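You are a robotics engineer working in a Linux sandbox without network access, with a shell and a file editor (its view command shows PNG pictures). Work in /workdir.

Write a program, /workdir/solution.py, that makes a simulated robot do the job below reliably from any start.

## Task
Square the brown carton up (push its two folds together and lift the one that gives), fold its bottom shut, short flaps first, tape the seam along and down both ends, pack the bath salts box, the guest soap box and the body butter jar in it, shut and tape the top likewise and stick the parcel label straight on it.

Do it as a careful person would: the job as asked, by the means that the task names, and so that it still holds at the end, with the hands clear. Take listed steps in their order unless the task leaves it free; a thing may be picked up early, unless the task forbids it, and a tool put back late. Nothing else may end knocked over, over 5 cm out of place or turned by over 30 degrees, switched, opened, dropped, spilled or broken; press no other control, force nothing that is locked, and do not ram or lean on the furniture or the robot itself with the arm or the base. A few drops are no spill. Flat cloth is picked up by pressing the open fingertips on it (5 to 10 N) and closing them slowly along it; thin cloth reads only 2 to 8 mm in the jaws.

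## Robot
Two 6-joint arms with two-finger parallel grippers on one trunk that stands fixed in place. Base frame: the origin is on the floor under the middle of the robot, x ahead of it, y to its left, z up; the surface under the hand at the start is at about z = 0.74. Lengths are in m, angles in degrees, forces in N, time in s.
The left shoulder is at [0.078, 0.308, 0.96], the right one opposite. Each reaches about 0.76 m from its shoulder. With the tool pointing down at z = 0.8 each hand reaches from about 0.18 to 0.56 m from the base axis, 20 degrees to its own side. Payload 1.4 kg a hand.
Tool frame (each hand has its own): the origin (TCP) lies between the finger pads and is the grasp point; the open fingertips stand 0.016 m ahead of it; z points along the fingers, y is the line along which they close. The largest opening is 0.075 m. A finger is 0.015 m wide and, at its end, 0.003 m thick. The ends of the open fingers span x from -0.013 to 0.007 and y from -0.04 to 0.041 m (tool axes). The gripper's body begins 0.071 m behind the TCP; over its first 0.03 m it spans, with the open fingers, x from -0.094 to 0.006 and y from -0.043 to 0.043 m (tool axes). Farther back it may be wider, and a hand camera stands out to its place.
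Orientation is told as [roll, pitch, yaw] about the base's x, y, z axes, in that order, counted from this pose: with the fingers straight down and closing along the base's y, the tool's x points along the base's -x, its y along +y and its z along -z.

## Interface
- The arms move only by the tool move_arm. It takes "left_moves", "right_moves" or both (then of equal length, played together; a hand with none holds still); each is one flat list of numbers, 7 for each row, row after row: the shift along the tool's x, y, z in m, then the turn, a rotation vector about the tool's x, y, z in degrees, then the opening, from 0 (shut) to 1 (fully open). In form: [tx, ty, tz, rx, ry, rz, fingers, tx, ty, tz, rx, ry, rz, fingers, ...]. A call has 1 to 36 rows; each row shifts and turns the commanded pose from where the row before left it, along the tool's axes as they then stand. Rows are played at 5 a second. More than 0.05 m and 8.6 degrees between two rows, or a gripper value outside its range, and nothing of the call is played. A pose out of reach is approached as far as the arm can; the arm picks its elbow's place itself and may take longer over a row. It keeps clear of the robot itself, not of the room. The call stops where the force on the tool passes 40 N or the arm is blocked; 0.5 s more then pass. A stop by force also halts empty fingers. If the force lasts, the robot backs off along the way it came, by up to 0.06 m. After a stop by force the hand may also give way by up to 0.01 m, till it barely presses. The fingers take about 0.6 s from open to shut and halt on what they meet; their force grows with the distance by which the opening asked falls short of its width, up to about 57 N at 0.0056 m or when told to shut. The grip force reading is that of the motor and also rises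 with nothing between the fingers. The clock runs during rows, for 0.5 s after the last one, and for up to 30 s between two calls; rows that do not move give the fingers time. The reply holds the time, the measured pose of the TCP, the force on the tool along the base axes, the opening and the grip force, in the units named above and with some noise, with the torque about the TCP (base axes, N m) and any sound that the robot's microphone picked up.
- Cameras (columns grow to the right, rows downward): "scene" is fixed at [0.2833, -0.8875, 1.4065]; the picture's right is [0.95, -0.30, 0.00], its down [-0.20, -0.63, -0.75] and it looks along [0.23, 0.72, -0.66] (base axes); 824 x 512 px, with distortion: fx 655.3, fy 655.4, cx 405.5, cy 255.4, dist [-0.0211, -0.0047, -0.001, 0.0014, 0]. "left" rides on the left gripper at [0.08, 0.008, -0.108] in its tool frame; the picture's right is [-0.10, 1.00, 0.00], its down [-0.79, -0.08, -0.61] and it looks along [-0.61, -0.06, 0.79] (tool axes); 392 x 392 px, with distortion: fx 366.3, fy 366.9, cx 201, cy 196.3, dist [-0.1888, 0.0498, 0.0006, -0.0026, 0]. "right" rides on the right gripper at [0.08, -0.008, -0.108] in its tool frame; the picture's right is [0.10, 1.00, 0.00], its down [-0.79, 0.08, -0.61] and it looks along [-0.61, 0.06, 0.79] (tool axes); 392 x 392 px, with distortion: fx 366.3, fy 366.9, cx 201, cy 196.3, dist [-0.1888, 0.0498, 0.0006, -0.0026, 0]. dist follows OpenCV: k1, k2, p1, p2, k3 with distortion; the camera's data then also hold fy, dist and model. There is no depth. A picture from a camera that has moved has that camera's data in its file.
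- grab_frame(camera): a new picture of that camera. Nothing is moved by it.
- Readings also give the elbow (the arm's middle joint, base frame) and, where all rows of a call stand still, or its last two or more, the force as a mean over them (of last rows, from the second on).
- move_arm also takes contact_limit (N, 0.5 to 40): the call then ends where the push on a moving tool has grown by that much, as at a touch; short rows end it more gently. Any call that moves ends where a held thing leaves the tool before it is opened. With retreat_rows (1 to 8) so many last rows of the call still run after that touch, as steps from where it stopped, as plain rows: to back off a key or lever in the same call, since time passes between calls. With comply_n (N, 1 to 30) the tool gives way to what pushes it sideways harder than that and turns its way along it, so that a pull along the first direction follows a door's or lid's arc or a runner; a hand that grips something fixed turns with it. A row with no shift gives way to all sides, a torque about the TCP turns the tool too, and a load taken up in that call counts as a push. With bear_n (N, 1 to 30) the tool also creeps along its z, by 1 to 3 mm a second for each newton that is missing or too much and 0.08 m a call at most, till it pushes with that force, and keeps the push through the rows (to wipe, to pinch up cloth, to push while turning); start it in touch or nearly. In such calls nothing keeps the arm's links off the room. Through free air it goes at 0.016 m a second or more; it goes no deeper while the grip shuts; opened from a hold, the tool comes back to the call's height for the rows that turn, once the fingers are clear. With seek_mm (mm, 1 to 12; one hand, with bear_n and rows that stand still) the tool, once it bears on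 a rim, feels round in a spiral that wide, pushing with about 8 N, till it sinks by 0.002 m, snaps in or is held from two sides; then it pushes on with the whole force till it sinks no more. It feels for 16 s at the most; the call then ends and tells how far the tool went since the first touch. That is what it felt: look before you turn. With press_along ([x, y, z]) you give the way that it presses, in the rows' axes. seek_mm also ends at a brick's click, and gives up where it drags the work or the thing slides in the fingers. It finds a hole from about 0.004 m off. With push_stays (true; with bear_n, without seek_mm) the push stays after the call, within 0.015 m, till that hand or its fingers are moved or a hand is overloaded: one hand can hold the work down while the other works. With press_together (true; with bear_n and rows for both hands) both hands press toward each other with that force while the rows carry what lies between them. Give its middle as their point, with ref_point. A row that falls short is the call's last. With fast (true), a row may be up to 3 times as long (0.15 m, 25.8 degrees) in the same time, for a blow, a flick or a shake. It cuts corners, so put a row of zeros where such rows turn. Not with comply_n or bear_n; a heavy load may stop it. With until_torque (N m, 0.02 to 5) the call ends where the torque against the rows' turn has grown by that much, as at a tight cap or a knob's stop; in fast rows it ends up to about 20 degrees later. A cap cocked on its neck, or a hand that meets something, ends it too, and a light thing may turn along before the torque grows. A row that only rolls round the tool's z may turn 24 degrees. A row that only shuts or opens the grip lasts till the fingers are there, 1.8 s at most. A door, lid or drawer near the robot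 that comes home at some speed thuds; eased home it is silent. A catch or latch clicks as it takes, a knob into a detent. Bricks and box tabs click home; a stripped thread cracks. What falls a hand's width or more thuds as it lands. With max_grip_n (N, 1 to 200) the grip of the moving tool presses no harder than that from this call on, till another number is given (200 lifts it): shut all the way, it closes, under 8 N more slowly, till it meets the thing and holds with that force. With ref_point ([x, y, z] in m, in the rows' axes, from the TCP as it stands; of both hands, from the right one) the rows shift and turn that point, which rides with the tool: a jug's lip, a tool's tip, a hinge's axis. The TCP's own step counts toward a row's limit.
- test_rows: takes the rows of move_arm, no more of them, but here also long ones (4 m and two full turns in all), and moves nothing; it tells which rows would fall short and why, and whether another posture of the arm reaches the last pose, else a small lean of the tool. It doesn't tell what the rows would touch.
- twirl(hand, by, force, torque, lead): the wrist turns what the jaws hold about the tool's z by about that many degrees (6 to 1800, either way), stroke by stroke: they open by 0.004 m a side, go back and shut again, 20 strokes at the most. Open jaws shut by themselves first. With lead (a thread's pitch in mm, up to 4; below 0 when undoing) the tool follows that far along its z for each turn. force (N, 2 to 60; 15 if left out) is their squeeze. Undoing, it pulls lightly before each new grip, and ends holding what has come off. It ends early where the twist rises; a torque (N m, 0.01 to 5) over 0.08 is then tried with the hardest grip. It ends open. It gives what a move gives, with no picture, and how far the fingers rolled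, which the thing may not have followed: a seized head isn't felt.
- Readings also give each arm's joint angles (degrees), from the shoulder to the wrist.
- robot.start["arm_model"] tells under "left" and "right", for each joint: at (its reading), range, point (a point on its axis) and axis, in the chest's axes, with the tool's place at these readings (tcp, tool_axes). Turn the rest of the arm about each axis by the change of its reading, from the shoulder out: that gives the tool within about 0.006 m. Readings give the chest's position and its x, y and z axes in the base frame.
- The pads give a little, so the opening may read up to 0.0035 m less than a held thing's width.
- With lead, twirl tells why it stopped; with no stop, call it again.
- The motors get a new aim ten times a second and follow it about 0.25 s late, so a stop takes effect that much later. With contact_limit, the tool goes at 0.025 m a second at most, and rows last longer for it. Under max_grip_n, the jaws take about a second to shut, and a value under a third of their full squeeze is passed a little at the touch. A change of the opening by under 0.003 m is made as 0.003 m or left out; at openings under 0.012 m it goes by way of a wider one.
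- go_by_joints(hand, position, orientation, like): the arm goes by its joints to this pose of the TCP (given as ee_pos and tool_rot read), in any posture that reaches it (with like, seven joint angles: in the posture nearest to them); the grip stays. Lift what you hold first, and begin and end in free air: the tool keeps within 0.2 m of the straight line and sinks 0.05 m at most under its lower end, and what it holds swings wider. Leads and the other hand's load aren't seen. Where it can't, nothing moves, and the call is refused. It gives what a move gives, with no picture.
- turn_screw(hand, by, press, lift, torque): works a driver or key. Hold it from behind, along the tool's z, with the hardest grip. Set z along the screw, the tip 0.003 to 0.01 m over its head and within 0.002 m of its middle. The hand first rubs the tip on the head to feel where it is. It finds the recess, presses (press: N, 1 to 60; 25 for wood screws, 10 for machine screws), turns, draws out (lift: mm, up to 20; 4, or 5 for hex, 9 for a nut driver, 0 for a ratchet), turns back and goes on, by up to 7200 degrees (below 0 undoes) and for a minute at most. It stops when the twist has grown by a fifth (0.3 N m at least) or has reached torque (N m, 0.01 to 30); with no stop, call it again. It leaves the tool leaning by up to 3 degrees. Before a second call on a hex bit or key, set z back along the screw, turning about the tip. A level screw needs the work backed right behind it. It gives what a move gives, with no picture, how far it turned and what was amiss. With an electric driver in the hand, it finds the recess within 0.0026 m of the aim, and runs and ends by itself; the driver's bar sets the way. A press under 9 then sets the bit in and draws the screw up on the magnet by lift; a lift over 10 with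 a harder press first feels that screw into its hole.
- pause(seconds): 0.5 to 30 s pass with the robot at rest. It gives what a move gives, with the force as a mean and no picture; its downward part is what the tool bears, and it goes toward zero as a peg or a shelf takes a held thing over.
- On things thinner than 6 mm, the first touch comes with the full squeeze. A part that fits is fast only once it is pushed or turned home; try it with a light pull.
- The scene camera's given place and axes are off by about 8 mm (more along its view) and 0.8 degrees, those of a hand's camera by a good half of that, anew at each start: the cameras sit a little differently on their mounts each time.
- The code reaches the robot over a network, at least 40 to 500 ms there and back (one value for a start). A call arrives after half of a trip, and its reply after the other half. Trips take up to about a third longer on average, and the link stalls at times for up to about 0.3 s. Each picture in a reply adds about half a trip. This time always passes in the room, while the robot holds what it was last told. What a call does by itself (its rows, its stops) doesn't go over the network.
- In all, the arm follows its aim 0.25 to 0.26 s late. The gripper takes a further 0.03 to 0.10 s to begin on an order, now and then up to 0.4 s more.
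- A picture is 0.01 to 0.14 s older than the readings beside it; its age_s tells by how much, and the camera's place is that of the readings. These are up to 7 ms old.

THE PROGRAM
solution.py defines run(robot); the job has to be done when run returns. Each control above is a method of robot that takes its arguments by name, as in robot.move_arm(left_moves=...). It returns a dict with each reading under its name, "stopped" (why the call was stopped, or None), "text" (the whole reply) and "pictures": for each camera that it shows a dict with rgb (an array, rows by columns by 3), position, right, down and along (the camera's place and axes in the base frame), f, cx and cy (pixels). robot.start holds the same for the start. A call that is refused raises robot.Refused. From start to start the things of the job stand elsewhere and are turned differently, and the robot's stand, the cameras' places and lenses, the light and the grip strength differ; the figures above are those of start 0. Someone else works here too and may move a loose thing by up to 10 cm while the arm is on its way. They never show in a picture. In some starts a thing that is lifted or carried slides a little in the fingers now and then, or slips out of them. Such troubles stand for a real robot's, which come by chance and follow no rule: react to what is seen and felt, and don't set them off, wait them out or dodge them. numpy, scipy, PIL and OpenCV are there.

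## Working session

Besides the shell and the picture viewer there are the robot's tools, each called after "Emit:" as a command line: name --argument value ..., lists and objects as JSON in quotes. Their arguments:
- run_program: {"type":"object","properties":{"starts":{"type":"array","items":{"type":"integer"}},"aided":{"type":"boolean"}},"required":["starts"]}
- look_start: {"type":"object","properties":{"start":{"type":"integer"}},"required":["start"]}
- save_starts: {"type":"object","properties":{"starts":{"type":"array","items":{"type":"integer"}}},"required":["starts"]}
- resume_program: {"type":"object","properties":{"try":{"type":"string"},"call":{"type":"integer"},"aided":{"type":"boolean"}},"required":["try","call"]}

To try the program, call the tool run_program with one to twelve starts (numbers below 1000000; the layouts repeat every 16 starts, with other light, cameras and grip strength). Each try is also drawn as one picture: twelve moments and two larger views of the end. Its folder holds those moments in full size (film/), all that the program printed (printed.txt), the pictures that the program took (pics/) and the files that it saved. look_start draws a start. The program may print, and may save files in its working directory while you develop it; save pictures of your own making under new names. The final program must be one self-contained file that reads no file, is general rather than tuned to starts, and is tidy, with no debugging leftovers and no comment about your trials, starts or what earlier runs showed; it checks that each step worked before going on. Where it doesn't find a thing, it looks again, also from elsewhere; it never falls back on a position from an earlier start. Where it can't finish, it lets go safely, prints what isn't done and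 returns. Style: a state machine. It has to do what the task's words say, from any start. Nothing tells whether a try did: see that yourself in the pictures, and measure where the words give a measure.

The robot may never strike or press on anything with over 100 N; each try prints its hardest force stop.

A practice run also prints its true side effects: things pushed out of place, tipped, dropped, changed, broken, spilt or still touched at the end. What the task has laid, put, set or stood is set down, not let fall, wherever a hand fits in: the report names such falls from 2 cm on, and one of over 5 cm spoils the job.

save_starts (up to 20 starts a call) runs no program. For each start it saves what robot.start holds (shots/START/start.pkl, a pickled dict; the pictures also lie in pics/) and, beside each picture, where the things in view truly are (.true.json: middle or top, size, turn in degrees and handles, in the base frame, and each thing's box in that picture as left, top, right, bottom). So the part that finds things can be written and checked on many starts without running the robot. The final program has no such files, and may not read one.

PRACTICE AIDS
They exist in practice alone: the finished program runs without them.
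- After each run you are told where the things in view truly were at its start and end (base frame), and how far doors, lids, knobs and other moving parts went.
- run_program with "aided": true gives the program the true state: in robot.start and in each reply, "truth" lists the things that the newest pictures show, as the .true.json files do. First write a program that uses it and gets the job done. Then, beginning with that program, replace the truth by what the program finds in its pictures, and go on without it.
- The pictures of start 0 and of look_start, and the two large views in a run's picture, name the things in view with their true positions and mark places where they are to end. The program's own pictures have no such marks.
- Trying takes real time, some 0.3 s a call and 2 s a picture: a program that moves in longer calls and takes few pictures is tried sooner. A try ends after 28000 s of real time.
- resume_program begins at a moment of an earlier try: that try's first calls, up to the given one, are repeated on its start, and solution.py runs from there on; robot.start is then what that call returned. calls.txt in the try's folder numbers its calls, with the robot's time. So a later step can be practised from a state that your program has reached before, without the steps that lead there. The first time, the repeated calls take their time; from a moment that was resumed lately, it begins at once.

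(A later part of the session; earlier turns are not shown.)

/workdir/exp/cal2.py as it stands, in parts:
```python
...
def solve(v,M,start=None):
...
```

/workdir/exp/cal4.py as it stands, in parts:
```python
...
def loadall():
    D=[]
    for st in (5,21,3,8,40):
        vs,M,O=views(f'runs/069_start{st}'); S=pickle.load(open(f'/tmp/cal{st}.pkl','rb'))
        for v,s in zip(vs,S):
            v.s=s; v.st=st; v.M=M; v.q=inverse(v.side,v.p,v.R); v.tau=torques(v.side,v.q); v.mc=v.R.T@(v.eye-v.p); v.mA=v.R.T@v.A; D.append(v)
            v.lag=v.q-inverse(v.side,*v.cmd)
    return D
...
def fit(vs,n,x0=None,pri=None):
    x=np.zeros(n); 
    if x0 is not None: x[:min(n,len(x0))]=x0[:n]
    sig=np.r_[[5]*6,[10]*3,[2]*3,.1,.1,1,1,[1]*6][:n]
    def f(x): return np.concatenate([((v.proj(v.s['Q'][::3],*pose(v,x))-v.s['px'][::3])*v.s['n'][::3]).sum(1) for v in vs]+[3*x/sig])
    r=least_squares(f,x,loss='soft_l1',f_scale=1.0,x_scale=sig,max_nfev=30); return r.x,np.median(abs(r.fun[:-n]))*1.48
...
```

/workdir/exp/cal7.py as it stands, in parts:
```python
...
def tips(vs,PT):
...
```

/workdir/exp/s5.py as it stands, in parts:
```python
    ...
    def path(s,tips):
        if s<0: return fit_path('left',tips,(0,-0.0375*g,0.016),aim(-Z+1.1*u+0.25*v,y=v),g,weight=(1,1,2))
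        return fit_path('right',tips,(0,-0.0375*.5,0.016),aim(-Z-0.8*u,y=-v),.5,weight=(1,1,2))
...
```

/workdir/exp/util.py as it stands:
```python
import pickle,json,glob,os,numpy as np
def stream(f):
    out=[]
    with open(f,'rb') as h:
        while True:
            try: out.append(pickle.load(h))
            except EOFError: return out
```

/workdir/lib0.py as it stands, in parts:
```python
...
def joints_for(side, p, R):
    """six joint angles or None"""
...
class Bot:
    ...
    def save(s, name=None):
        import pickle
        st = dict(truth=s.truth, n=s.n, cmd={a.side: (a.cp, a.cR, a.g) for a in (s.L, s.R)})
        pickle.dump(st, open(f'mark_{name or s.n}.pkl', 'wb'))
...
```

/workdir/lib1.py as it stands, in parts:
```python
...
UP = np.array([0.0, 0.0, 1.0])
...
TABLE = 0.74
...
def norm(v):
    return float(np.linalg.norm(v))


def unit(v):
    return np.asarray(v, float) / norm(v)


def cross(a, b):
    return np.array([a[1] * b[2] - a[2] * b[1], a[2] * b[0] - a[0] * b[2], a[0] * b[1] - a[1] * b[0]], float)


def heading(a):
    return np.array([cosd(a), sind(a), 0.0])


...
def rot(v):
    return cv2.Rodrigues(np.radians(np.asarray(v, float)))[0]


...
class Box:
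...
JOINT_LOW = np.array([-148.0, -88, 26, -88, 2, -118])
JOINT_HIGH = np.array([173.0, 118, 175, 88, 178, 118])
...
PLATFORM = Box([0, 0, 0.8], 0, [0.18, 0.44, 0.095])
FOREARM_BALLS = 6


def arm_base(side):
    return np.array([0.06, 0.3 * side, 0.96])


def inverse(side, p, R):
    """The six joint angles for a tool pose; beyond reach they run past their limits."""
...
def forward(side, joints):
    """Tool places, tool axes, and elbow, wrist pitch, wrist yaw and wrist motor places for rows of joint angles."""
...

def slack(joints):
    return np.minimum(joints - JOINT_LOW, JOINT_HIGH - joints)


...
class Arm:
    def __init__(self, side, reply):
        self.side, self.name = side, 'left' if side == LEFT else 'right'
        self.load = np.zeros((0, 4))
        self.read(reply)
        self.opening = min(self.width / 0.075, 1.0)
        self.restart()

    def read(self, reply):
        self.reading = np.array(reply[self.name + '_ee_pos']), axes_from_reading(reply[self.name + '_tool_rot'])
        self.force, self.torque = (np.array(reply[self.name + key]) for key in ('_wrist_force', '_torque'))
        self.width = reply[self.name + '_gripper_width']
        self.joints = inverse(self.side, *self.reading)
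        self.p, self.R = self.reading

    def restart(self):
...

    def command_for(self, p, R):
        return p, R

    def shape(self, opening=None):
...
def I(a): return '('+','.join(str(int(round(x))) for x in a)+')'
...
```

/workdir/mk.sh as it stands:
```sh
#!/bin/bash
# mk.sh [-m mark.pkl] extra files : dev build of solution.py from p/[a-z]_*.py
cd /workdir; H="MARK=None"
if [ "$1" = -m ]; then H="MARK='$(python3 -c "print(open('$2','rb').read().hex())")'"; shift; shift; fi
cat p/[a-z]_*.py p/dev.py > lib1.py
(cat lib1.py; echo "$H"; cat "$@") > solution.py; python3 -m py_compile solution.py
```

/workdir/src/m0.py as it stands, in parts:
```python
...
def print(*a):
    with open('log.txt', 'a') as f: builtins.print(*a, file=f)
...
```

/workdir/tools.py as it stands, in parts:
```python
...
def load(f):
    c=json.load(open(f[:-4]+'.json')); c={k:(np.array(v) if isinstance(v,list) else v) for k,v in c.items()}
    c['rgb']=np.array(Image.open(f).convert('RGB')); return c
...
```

View /workdir/v/a.png

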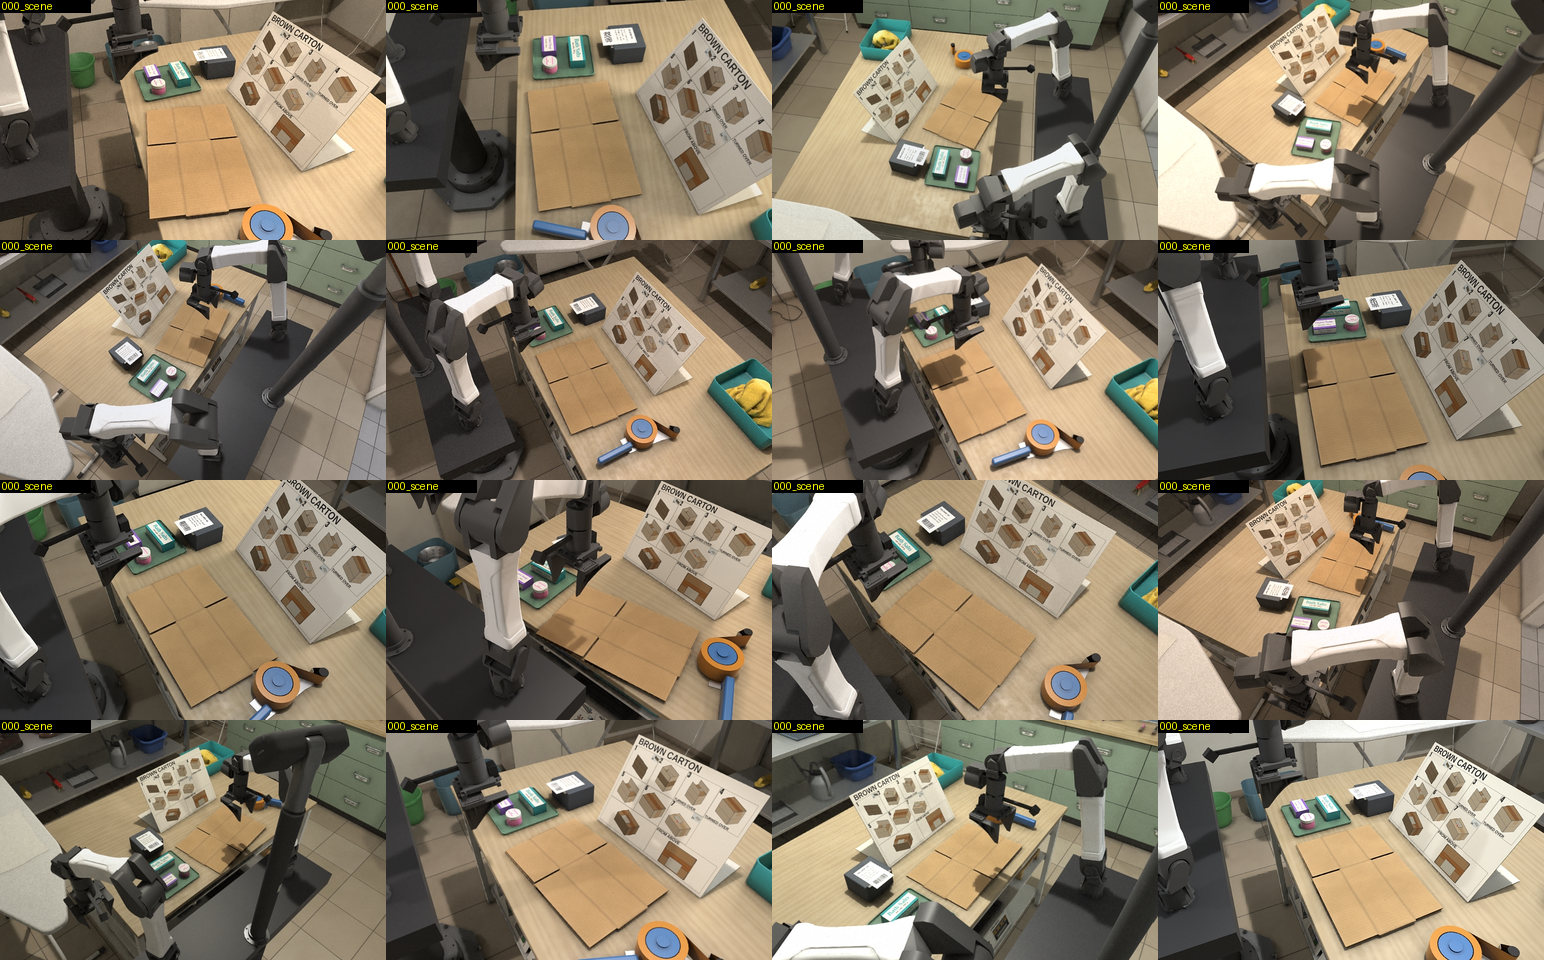

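```bash
cd /workdir
python3 - <<'E'
s=open('p/b_kinematics.py').read()
s=s.replace('''def slack(joints):''','''def bending(side, joints):
    """How the joints may stand off their readings: one row of angles for each unknown of the calibration."""
    p, R, (_, wrist, yaw_axis, motor) = forward(side, joints)
    hand = p[0] + R[0] @ [-0.035, 0, -0.11]
    out = heading(-side * joints[0])
    levers = [0, (wrist[0] - arm_base(side)) @ out / 0.3, 0, (hand - wrist[0]) @ out / 0.12,
              side * unit(yaw_axis[0] - motor[0]) @ cross(hand - yaw_axis[0], UP) / 0.08, 0]
    angles = np.radians(joints - (JOINT_LOW + JOINT_HIGH) / 2)
    return np.vstack([2 * np.eye(6), 0.6 * np.diag(np.sin(angles)), 0.6 * np.diag(np.cos(angles)),
                      0.6 * np.diag(levers)[[1, 3, 4]]])


def calibrated(side, joints, errors):
    """The tool's true pose at these joint readings; the last six errors shift and turn the tool itself."""
    p, R, _ = forward(side, joints + errors[:-6] @ bending(side, joints))
    return p[0] + R[0] @ (0.005 * errors[-6:-3]), R[0] @ rot(0.4 * errors[-3:])


def slack(joints):''').replace("FOREARM_BALLS = 6\n","FOREARM_BALLS = 6\nARM_ERRORS = 27\n")
open('p/b_kinematics.py','w').write(s)
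s=open('p/c_motion.py').read()
s=s.replace('''        self.load = np.zeros((0, 4))
''','''        self.load = np.zeros((0, 4))
        self.errors = np.zeros(ARM_ERRORS)
''').replace('''        self.joints = inverse(self.side, *self.reading)
        self.p, self.R = self.reading
''','''        self.joints = inverse(self.side, *self.reading)
        self.p, self.R = calibrated(self.side, self.joints, self.errors)
''').replace('''    def command_for(self, p, R):
        return p, R
''','''    def joints_for(self, p, R):
        """The joint readings at which the tool truly has this pose."""
        R = R @ rot(-0.4 * self.errors[-3:])
        joints = inverse(self.side, p - R @ (0.005 * self.errors[-6:-3]), R)
        return joints - self.errors[:-6] @ bending(self.side, joints)

    def command_for(self, p, R):
        places, axes, _ = forward(self.side, self.joints_for(p, R))
        return places[0], axes[0]
''')
open('p/c_motion.py','w').write(s)
E
cat > p/d_vision.py <<'E'
# ---------------------------------------------------------------- fitting shapes to pictures

COLOURS = {
    'white': ((0, 0, 0.62), (360, 0.17, 1)),
    'dark': ((0, 0, 0), (360, 1, 0.42)),
    'teal': ((163, 0.28, 0.2), (198, 1, 1)),
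    'purple': ((250, 0.2, 0.2), (298, 1, 1)),
    'pink': ((305, 0.15, 0.15), (358, 1, 1)),
    'green': ((80, 0.09, 0.15), (162, 0.45, 0.85)),
    'blue': ((198, 0.28, 0.2), (238, 1, 1)),
}


class Shape:
    """Edges (pairs of ends), boxes that hide what lies behind them, and (colour, points) on the faces."""

    def __init__(self, edges=(), solids=(), spots=()):
        self.edges, self.solids, self.spots = np.reshape(edges, (-1, 2, 3)), list(solids), list(spots)

    def __add__(self, other):
        return Shape(np.concatenate([self.edges, other.edges]), self.solids + other.solids, self.spots + other.spots)

    def moved(self, p, R):
        return Shape(self.edges @ R.T + p, [Box(p + R @ b.centre, R @ b.axes, b.half) for b in self.solids],
                     [(colour, points @ R.T + p) for colour, points in self.spots])

    def placed(self, x, y, yaw):
        return self.moved(np.array([x, y, 0]), rot(yaw * UP))

    def samples(self, spacing):
        """For points along the edges: which edge, and how far along it."""
        counts = np.ceil(np.linalg.norm(self.edges[:, 1] - self.edges[:, 0], axis=1) / spacing).astype(int)
        which = np.repeat(np.arange(len(counts)), counts)
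        return which, (np.arange(len(which)) - np.repeat(np.cumsum(counts) - counts, counts) + 0.5) / counts[which]

    def points(self, which, shares):
        return self.edges[which, 0] + shares[:, None] * (self.edges[which, 1] - self.edges[which, 0])

    def hides(self, eye, points):
        hidden = np.zeros(len(points), bool)
        for box in self.solids:
            start, rays = (eye - box.centre) @ box.axes, (points - eye) @ box.axes + 1e-9
            crossings = (np.array([-1, 1])[:, None, None] * np.maximum(box.half - 0.0008, 2e-4) - start) / rays
            enters, leaves = crossings.min(0).max(1), crossings.max(0).min(1)
            hidden |= (enters < leaves) & (enters < 0.998) & (leaves > 0)
        return hidden


class View:
    def __init__(self, picture, eye, axes):
        self.picture, self.eye, self.axes = picture, eye, axes
        self.rgb = cv2.GaussianBlur(np.asarray(picture['rgb'], np.float32), (0, 0), 0.7)
        self.tone = np.sqrt(self.rgb + 10)
        self.free = np.zeros(self.rgb.shape[:2], np.uint8)
        self.free[3:-3, 3:-3] = 1
        self.maps = {}

    def project(self, points, pose=None):
        eye, axes = pose or (self.eye, self.axes)
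        local, lens = (points - eye) @ axes, self.picture
        x, y = (local[..., i] / np.maximum(local[..., 2], 1e-3) for i in (0, 1))
        k1, k2, p1, p2 = lens['dist'][:4]
        r2 = np.minimum(x * x + y * y, 1.2)
        k = 1 + k1 * r2 + k2 * r2 * r2
        return np.stack([lens['cx'] + lens['f'] * (x * k + 2 * p1 * x * y + p2 * (r2 + 2 * x * x)),
                         lens['cy'] + lens['fy'] * (y * k + 2 * p2 * x * y + p1 * (r2 + 2 * y * y))], -1)

    def cover(self, points, radius):
        """Leave out the part of the picture that this convex piece of the robot takes up."""
        points = np.concatenate([points + share * (points[:, None] - points) for share in (0, 0.25, 0.5)]).reshape(-1, 3)
        local = (points - self.eye) @ self.axes
        ahead = (local[:, 2] > 0.025) & (np.abs(local[:, :2]).max(1) < 1.3 * local[:, 2])
        if ahead.any():
            ring = np.array([heading(a) for a in range(0, 360, 45)]) @ self.axes.T
            pixels = self.project((points[ahead, None] + radius * ring).reshape(-1, 3))
            cv2.fillConvexPoly(self.free, cv2.convexHull(pixels.astype(np.int32)), 0)

    def lookup(self, image, pixels):
        columns, rows = (np.clip(pixels[..., i] + 0.5, 0, image.shape[1 - i] - 1).astype(int) for i in (0, 1))
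        return image[rows, columns]

    def evidence(self, kind, blur):
        """A colour's map, or for 'edge' one whose complex values hold twice the gradient's angle."""
        if (kind, blur) not in self.maps:
            if kind == 'edge':
                gx, gy = (cv2.Sobel(self.tone, cv2.CV_32F, *order) / 8 for order in ((1, 0), (0, 1)))
                image = np.dstack([(gx * gx - gy * gy).sum(2), 2 * (gx * gy).sum(2)])
                image /= np.linalg.norm(image, axis=2, keepdims=True) + 0.1
                image *= self.free[..., None]
                image = cv2.GaussianBlur(image, (0, 0), blur) - cv2.GaussianBlur(image, (0, 0), 4 * blur)
                image = (image[..., 0] + 1j * image[..., 1]) * math.hypot(1, blur / 1.2)
            else:
                hsv = cv2.cvtColor(self.rgb / 255, cv2.COLOR_RGB2HSV)
                image = cv2.GaussianBlur(cv2.inRange(hsv, *COLOURS[kind]).astype(np.float32) / 255, (0, 0), blur) - 0.35
            self.maps[kind, blur] = image * self.free
        return self.maps[kind, blur]

    def seen_edges(self, shape, spacing):
        which, shares = shape.samples(spacing)
        keep = ~shape.hides(self.eye, shape.points(which, shares))
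        which, shares = which[keep], shares[keep]
        points = shape.points(which, shares)
        along = self.project(shape.points(which, shares + 0.01)) - self.project(points)
        return which, shares, points, along / (np.linalg.norm(along, axis=1, keepdims=True) + 1e-9)

    def score(self, shape, shifts, step):
        """How well the shape fits the picture when moved by each of the shifts."""
        _, _, points, along = self.seen_edges(shape, max(2 * step, 0.008))
        blur = max(1, round(0.5 * step * self.picture['f'] / norm(shape.edges.mean((0, 1)) - self.eye)))
        found = self.lookup(self.evidence('edge', blur), self.project(points + shifts[:, None]))
        total = -(found @ (along[:, 0] - 1j * along[:, 1]) ** 2).real * max(2 * step, 0.008) / 0.01
        for colour, spots in shape.spots:
            spots = spots[~shape.hides(self.eye, spots)]
            total += self.lookup(self.evidence(colour, blur), self.project(spots + shifts[:, None])).sum(1)
        return total

    def match(self, shape, reach):
        """The picture's edge next to each visible point of the shape's edges, sought `reach` pixels across it."""
        which, shares, points, along = self.seen_edges(shape, 0.005)
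        pixels = self.project(points)
        keep = self.lookup(self.free, pixels) > 0
        which, shares, pixels, along = which[keep], shares[keep], pixels[keep], along[keep]
        across, offsets = along[:, ::-1] * [1, -1], np.arange(-reach - 1.25, reach + 1.3, 0.25)
        if not keep.any():
            return which, shares, pixels, across, np.zeros(0, bool)
        lines = pixels[:, None] + offsets[:, None] * across[:, None]
        profile = sum(cv2.remap(self.tone, (lines + k * along[:, None]).astype(np.float32), None, cv2.INTER_LINEAR)
                      for k in (-2, 0, 2)) / 3
        slope, offsets = np.linalg.norm(profile[:, 8:] - profile[:, :-8], axis=-1), offsets[5:-5]
        peaks = slope[:, 1:-1] * (slope[:, 1:-1] >= np.maximum(slope[:, 2:], slope[:, :-2]))
        best = (np.sqrt(peaks) * np.exp(-0.5 * (offsets / reach) ** 2)).argmax(1)
        return which, shares, pixels + offsets[best, None] * across, across, peaks[np.arange(len(best)), best] > 0.45


def grid(reach, step, depth=0):
    steps = np.arange(-round(reach / step), round(reach / step) + 1) * step
    return np.array([(x, y, z) for x in steps for y in steps for z in (steps if depth else [0])])


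def adjust(model, x, spread, matches, tolerance):
    """Change x so that the edges of model(x) = (shape, views' poses) fall on their matches."""
    def misses(x):
        shape, poses = model(x)
        return np.concatenate([((view.project(shape.points(which, shares), pose) - pixels) * across)[strong].sum(1)
                               for (view, (which, shares, pixels, across, strong)), pose in zip(matches, poses)])

    trust = np.concatenate([np.full(m[4].sum(), 30 / max(m[4].sum(), 60)) for _, m in matches])
    miss = misses(x)
    slopes = np.column_stack([(misses(x + 0.01 * row) - miss) * 100 for row in np.diag(spread[1])])
    off, change = (x - spread[0]) / spread[1], np.zeros(len(x))
    for scale in tolerance:
        weighted = slopes.T * trust / (1 + ((miss + slopes @ change) / scale) ** 2)
        change = -np.linalg.solve(weighted @ slopes + np.eye(len(x)), weighted @ miss + off)
    return x + change * spread[1]


def refine(model, x, spread, views, reaches=(5, 3, 2, 2)):
    """Match and adjust in turn; spread = (likely x, its likely errors). Also gives the share of edges that fit."""
    for reach in (*reaches, 0):
        shape, poses = model(x)
        for view, pose in zip(views, poses):
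            view.eye, view.axes = pose
        matches = [(view, view.match(shape, reach or 1.5)) for view in views]
        if reach:
            x = adjust(model, x, spread, matches, [reach, reach / 2, reach / 3, reach / 3])
    strong = np.concatenate([match[4] for _, match in matches])
    return x, strong.sum() / max(len(strong), 0.3 * len(shape.samples(0.005)[0]))


def search(make, views, centre, reach, others, step):
    """Places (x, y and one of `others`) of the shape make(place) round the centre, with their scores, best first."""
    shifts, found = grid(reach, step), []
    for other in others:
        place = np.array([*centre[:2], *other], float)
        scores = sum(view.score(make(place), shifts, step) for view in views)
        place[:2] += shifts[scores.argmax(), :2]
        found.append((scores.max(), place))
    return sorted(found, key=lambda pair: -pair[0])


def locate(make, views, centre, reach, others, errors, step=0.008, extra=Shape()):
    """The best place of a shape, and the share of its edges that the pictures show there."""
    poses, results = [(view.eye, view.axes) for view in views], []
    for _, place in search(lambda x: make(x) + extra, views, centre, reach, others, step)[:4]:
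        place, share = refine(lambda x: (make(x) + extra, poses), place, (place, np.array(errors, float)), views)
        results.append((sum(view.score(make(place) + extra, np.zeros((1, 3)), 0.003)[0] for view in views), place, share))
    return max(results, key=lambda result: result[0])[1:]


E
cat > p/e_things.py <<'E'
# ---------------------------------------------------------------- what the things look like

TRAY_FLOOR, LABEL_HEIGHT = TABLE + 0.004, TABLE + 0.075
SIZES = {'salts': (0.12, 0.052, 0.038), 'soap': (0.078, 0.05, 0.03), 'jar': (0.05, 0.05, 0.04)}
LABEL = (0.114, 0.076)


def chain(points):
    return list(zip(points, points[1:]))


def outline(length, width, z):
    return chain([(length * i / 2, width * j / 2, z) for i, j in ((1, 1), (-1, 1), (-1, -1), (1, -1), (1, 1))])


def circle(radius, z, count=16):
    return np.array([radius * heading(360 * i / count) + z * UP for i in range(count + 1)])


def dots(xs, ys, z):
    return np.array([(x, y, z) for x in xs for y in ys])


def printed_box(size, colour):
    length, width, height = size
    top, xs = TRAY_FLOOR + height, length * np.linspace(-0.42, 0.42, 7)
    posts = [(a, (*a[:2], TRAY_FLOOR)) for a, _ in outline(length, width, top)]
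    return Shape(outline(length, 0.7 * width, top) + posts, [Box([0, 0, top - height / 2], 0, np.divide(size, 2))],
                 [('white', dots(xs, width * np.array([-0.27, 0.27]), top)),
                  (colour, dots(xs, width * np.array([-0.43, 0.43]), top))])


def jar_shape():
    radius, top = SIZES['jar'][0] / 2, TRAY_FLOOR + SIZES['jar'][2]
    return Shape(chain(circle(radius, top)), [Box([0, 0, top - 0.02], yaw, [0.018, 0.018, 0.02]) for yaw in (0, 45)],
                 [('white', circle(0.02, top, 10)), ('pink', circle(radius, top - 0.024, 10))])


def label_shape():
    """The label on its feeder; it overhangs toward -x."""
    return Shape(outline(*LABEL, LABEL_HEIGHT), [Box([0.026, 0, TABLE + 0.036], 0, [0.059, 0.06, 0.036])],
                 [('white', dots(np.linspace(-0.05, 0.05, 6), (-0.033, 0, 0.033), LABEL_HEIGHT)),
                  ('dark', dots(np.linspace(-0.02, 0.07, 5), (-0.048, 0.048), LABEL_HEIGHT))])


def tray_shape():
    places = np.linspace(-0.09, 0.09, 7)
    return Shape(outline(0.2, 0.21, TABLE + 0.011), [], [('green', dots(places, places, TRAY_FLOOR))])


def fingers_shape():
    """The open fingers' outline as the hand's camera sees it, in tool axes."""
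    line = np.array([(0.006, 0.059, -0.045), (0.006, 0.045, -0.011), (0.005, 0.04, 0.016), (0.004, 0.0375, 0.016),
                     (-0.007, 0.0375, 0.014), (-0.06, 0.0375, -0.035)])
    return Shape(chain(line) + chain(line * [1, -1, 1]))


SHAPES = {'salts': printed_box(SIZES['salts'], 'teal'), 'soap': printed_box(SIZES['soap'], 'purple'), 'jar': jar_shape(),
          'label': label_shape(), 'tray': tray_shape()}


E
./mk.sh exp/cal.py && cat > exp/fing.py <<'E'
import sys; sys.path[:0]=['/workdir','/workdir/exp']
import cal4
from lib1 import *
from util import *
from PIL import Image
D=cal4.loadall(); X=pickle.load(open('/tmp/calx.pkl','rb')); TP=pickle.load(open('/tmp/tips.pkl','rb')); V=[]; M0=[]
for k,x in X.items():
    vs=[v for v in D if (v.st,v.side)==k]; v=vs[0]; w=View(dict(v.c,rgb=np.mean([u.rgb for u in vs],0)),v.mc,v.mA@rot(x[9:12])); V.append(w)
    PT=np.array([.005,.039,.015]); M0.append(least_squares(lambda m:(w.project(np.array([PT*[1,-1,1],PT]),(v.mc+m,w.axes))-TP[k]).ravel(),np.zeros(3)).x+v.mc); w.kin=v.mc+x[6:9]/1000
L0=np.array([(0.006,0.059,-0.045),(0.006,0.045,-0.011),(0.005,0.04,0.016),(0.004,0.0375,0.016),(-0.007,0.0375,0.014),(-0.06,0.0375,-0.035)])
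S=np.array([(1e-6,.003,1e-6),(1e-6,.003,.003),(1e-6,.002,.0003),(1e-6,1e-6,.0003),(.003,1e-6,.002),(.01,1e-6,1e-6)])
def model(x):
    l=x[:18].reshape(6,3); return Shape(chain(l)+chain(l*[1,-1,1])),[(x[18+3*i:21+3*i],v.axes) for i,v in enumerate(V)]
x0=np.r_[L0.ravel(),np.ravel(M0)]; x,sh=refine(model,x0,(x0,np.r_[S.ravel(),[.002]*30]),V,(10,8,6,4,3,2,2)); print(sh); print(x[:18].reshape(6,3))
print(np.round((x[18:].reshape(-1,3)-[v.kin for v in V])*1000,1).T); print(np.round((x[18:].reshape(-1,3)-M0)*1000,1).T)
ims=[]
for v in (V[0],V[5]):
    im=cv2.resize(v.rgb.astype(np.uint8),None,fx=2,fy=2); s=model(x)[0]
    for p in v.project(s.points(*s.samples(.002))): cv2.circle(im,tuple(((p+.5)*2-.5).round().astype(int)),1,(255,0,0),-1)
    ims.append(im[220:])
Image.fromarray(np.hstack(ims)).save('v/a.png')
E
python3 exp/fing.py
```

```text
0.9841549295774648
[[ 0.006   0.0579 -0.045 ]
 [ 0.006   0.0443 -0.0127]
 [ 0.005   0.04    0.016 ]
 [ 0.004   0.0375  0.016 ]
 [-0.0088  0.0375  0.0139]
 [-0.0423  0.0375 -0.035 ]]
[[ 2.9 -3.8  2.8 -3.2  0.1  1.4 -1.7 -2.6 -2.1 -1.4]
 [-0.3  0.5  0.3 -0.  -1.7  0.3 -0.5  0.7  0.3  0.9]
 [-7.9  6.1 -9.6  5.2 -5.2 -4.   2.3  5.5  2.5  5.2]]
[[-1.2 -0.9 -0.8 -0.9 -1.1 -0.8 -0.8 -0.8 -0.9 -0.8]
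 [ 0.5  0.3  0.7  0.2  0.  -0.1  0.  -0.1 -0.1  0.2]
 [ 0.4  0.2 -0.4  0.3  0.2  0.1  0.1  0.1  0.3  0.2]]
```

View /workdir/v/a.png

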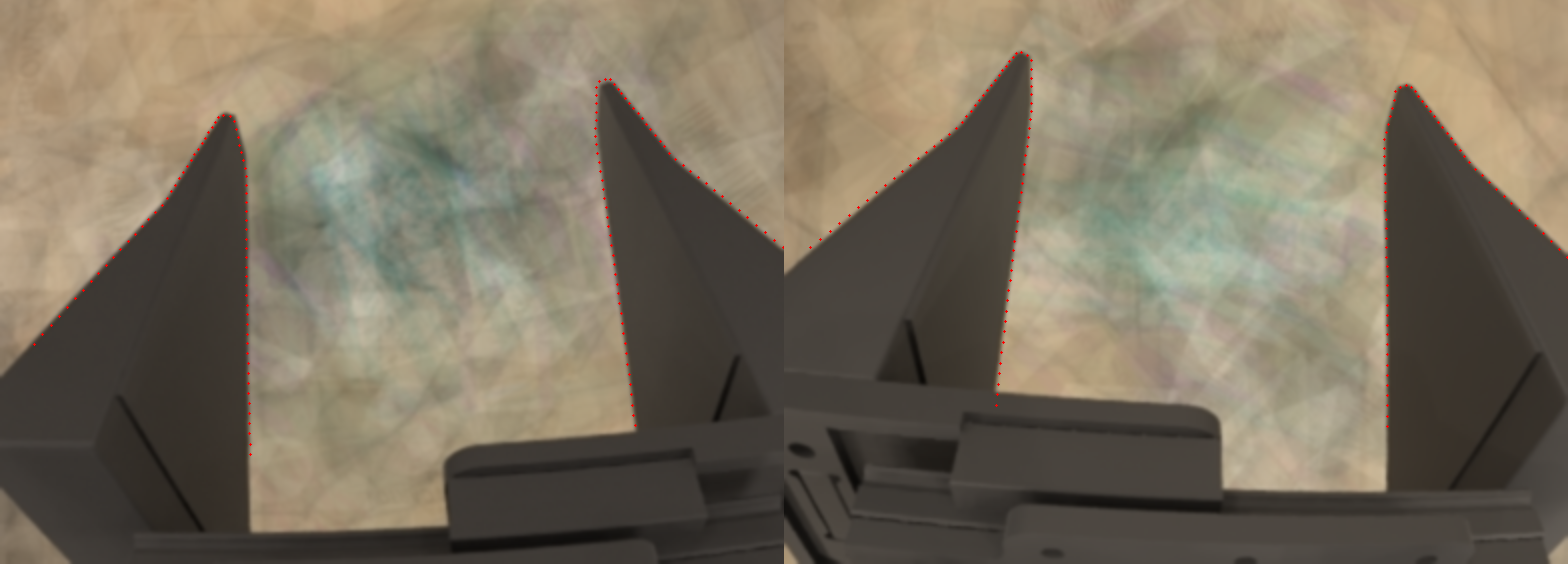

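```bash
cd /workdir && cat exp/lay.py | head -20; python3 - <<'E'
import sys,json,pickle; sys.path[:0]=['/workdir','/workdir/exp']
from lib1 import *
for s in range(16):
    T={t['name']:t for c in ('left','right','scene') for t in json.load(open(f'shots/{s}/pics/000_{c}.true.json'))['things']}
    f=lambda n:(I(np.array(T[n]['centre'][:2])*1000)+'%.0f'%T[n]['yaw']) if n in T else '-'
    S=pickle.load(open(f'shots/{s}/start.pkl','rb'))
    print(s,'tray',f('toiletries tray'),'sa',f('bath salts box'),'so',f('guest soap box'),'j',f('body butter jar')[:-3],'lab',f('parcel label'),'car',f('brown carton'),'gun',f('blue tape gun'),'leaf',f('carton leaflet'),'L',I(np.array(S['left_ee_pos'])*1000),'R',I(np.array(S['right_ee_pos'])*1000))
print(T['carton leaflet'],set(T))
E
```

```text
import sys; sys.path.insert(0,'/workdir')
from tools import *
def truth(s):
    T={}
    for cam in ('left','right','scene'):
        J=json.load(open(f'/workdir/shots/{s}/pics/000_{cam}.true.json'))
        for t in (J if isinstance(J,list) else J.get('things',J)): T[t['name']]=t
    return T
if __name__=='__main__':
    names=set()
    for s in range(16):
        T=truth(s); names|=set(T)
        f=lambda n:(I(np.array(T[n]['centre'][:2])*1000)+str(int(T[n]['yaw']))) if n in T else '-'
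        c=json.load(open(f'/workdir/shots/{s}/pics/000_scene.json'))
        print(s,'cart',f('brown carton'),'salts',f('bath salts box'),'soap',f('guest soap box'),'jar',f('body butter jar'),'lab',f('parcel label'),'gun',f('blue tape gun'),'cam',I(np.array(c['position'])*100))
    print([n for n in names if not n.startswith('brown')])
0 tray - sa (547,49)-89 so (452,89)-89 j (454,-8) lab (674,67)-96 car (499,-241)-100 gun - leaf - L (288,414,958) R (315,-241,1015)
1 tray (490,50)-90 sa (540,50)-90 so (445,92)-90 j (445,-5) lab (683,56)-88 car (507,-204)-85 gun - leaf - L (286,423,958) R (295,-161,982)
2 tray (490,100)-90 sa (540,100)-90 so (445,142)-90 j (445,45) lab (655,108)-97 car (509,-158)-108 gun - leaf - L (270,444,995) R (312,-125,996)
3 tray (453,119)-156 sa (473,73)-156 so (473,177)-156 j (384,138)- lab (634,70)-90 car (460,-155)-90 gun - leaf (770,-240)-90 L (271,446,959) R (353,-176,960)
4 tray (440,150)-90 sa (490,150)-90 so (395,192)-90 j (395,95) lab (612,140)-99 car (441,-114)-81 gun (459,-489)-1 leaf - L (259,460,959) R (352,-179,960)
5 tray (490,100)-90 sa (540,100)-90 so (445,142)-90 j (445,45) lab (684,70)-90 car (511,-173)-94 gun - leaf - L (275,437,1016) R (288,-169,1005)
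6 tray (390,94)-87 sa (440,97)-87 so (343,133)-87 j (349,36) lab (562,106)-91 car (374,-185)-92 gun - leaf - L (317,106,960) R (339,-204,960)
7 tray (412,91)-5 sa (416,141)-5 so (366,50)-5 j (463,42 lab (584,70)-90 car (410,-155)-90 gun - leaf - L (319,107,960) R (286,-173,995)
8 tray - sa (554,103)-86 so (457,139)-86 j (463,42) lab (664,54)-90 car (489,-187)-89 gun - leaf - L (277,431,988) R (284,-175,1000)
9 tray (440,0)-90 sa (490,0)-90 so (395,42)-90 j (395,-55) lab (618,6)-109 car (407,-266)-83 gun - leaf - L (302,385,957) R (303,-254,959)
10 tray (440,150)-90 sa (490,150)-90 so (395,192)-90 j (395,95) lab (630,137)-90 car (408,-124)-81 gun - leaf - L (262,457,970) R (259,-90,997)
11 tray (491,119)-165 sa (504,71)-165 so (520,173)-165 j (426,149)- lab (678,88)-78 car (496,-181)-87 gun - leaf - L (272,440,995) R (345,-193,960)
12 tray (440,0)-90 sa (490,0)-90 so (395,42)-90 j (395,-55) lab (601,-24)-92 car (433,-267)-82 gun - leaf - L (302,385,958) R (313,-334,982)
13 tray (509,-9)-87 sa (559,-7)-87 so (462,31)-87 j (466,-66) lab (676,-39)-87 car (538,-282)-82 gun - leaf - L (299,393,959) R (304,-253,960)
14 tray (490,50)-90 sa (540,50)-90 so (445,92)-90 j  lab (684,20)-90 car (510,-205)-90 gun (541,-620)0 leaf - L (285,420,958) R (363,-267,960)
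15 tray (490,50)-90 sa (540,50)-90 so (445,92)-90 j (445,-5) lab (684,20)-90 car (510,-205)-90 gun - leaf - L (284,420,983) R (293,-164,994)Traceback (most recent call last):
  File "<stdin>", line 8, in <module>
KeyError: 'carton leaflet'
```

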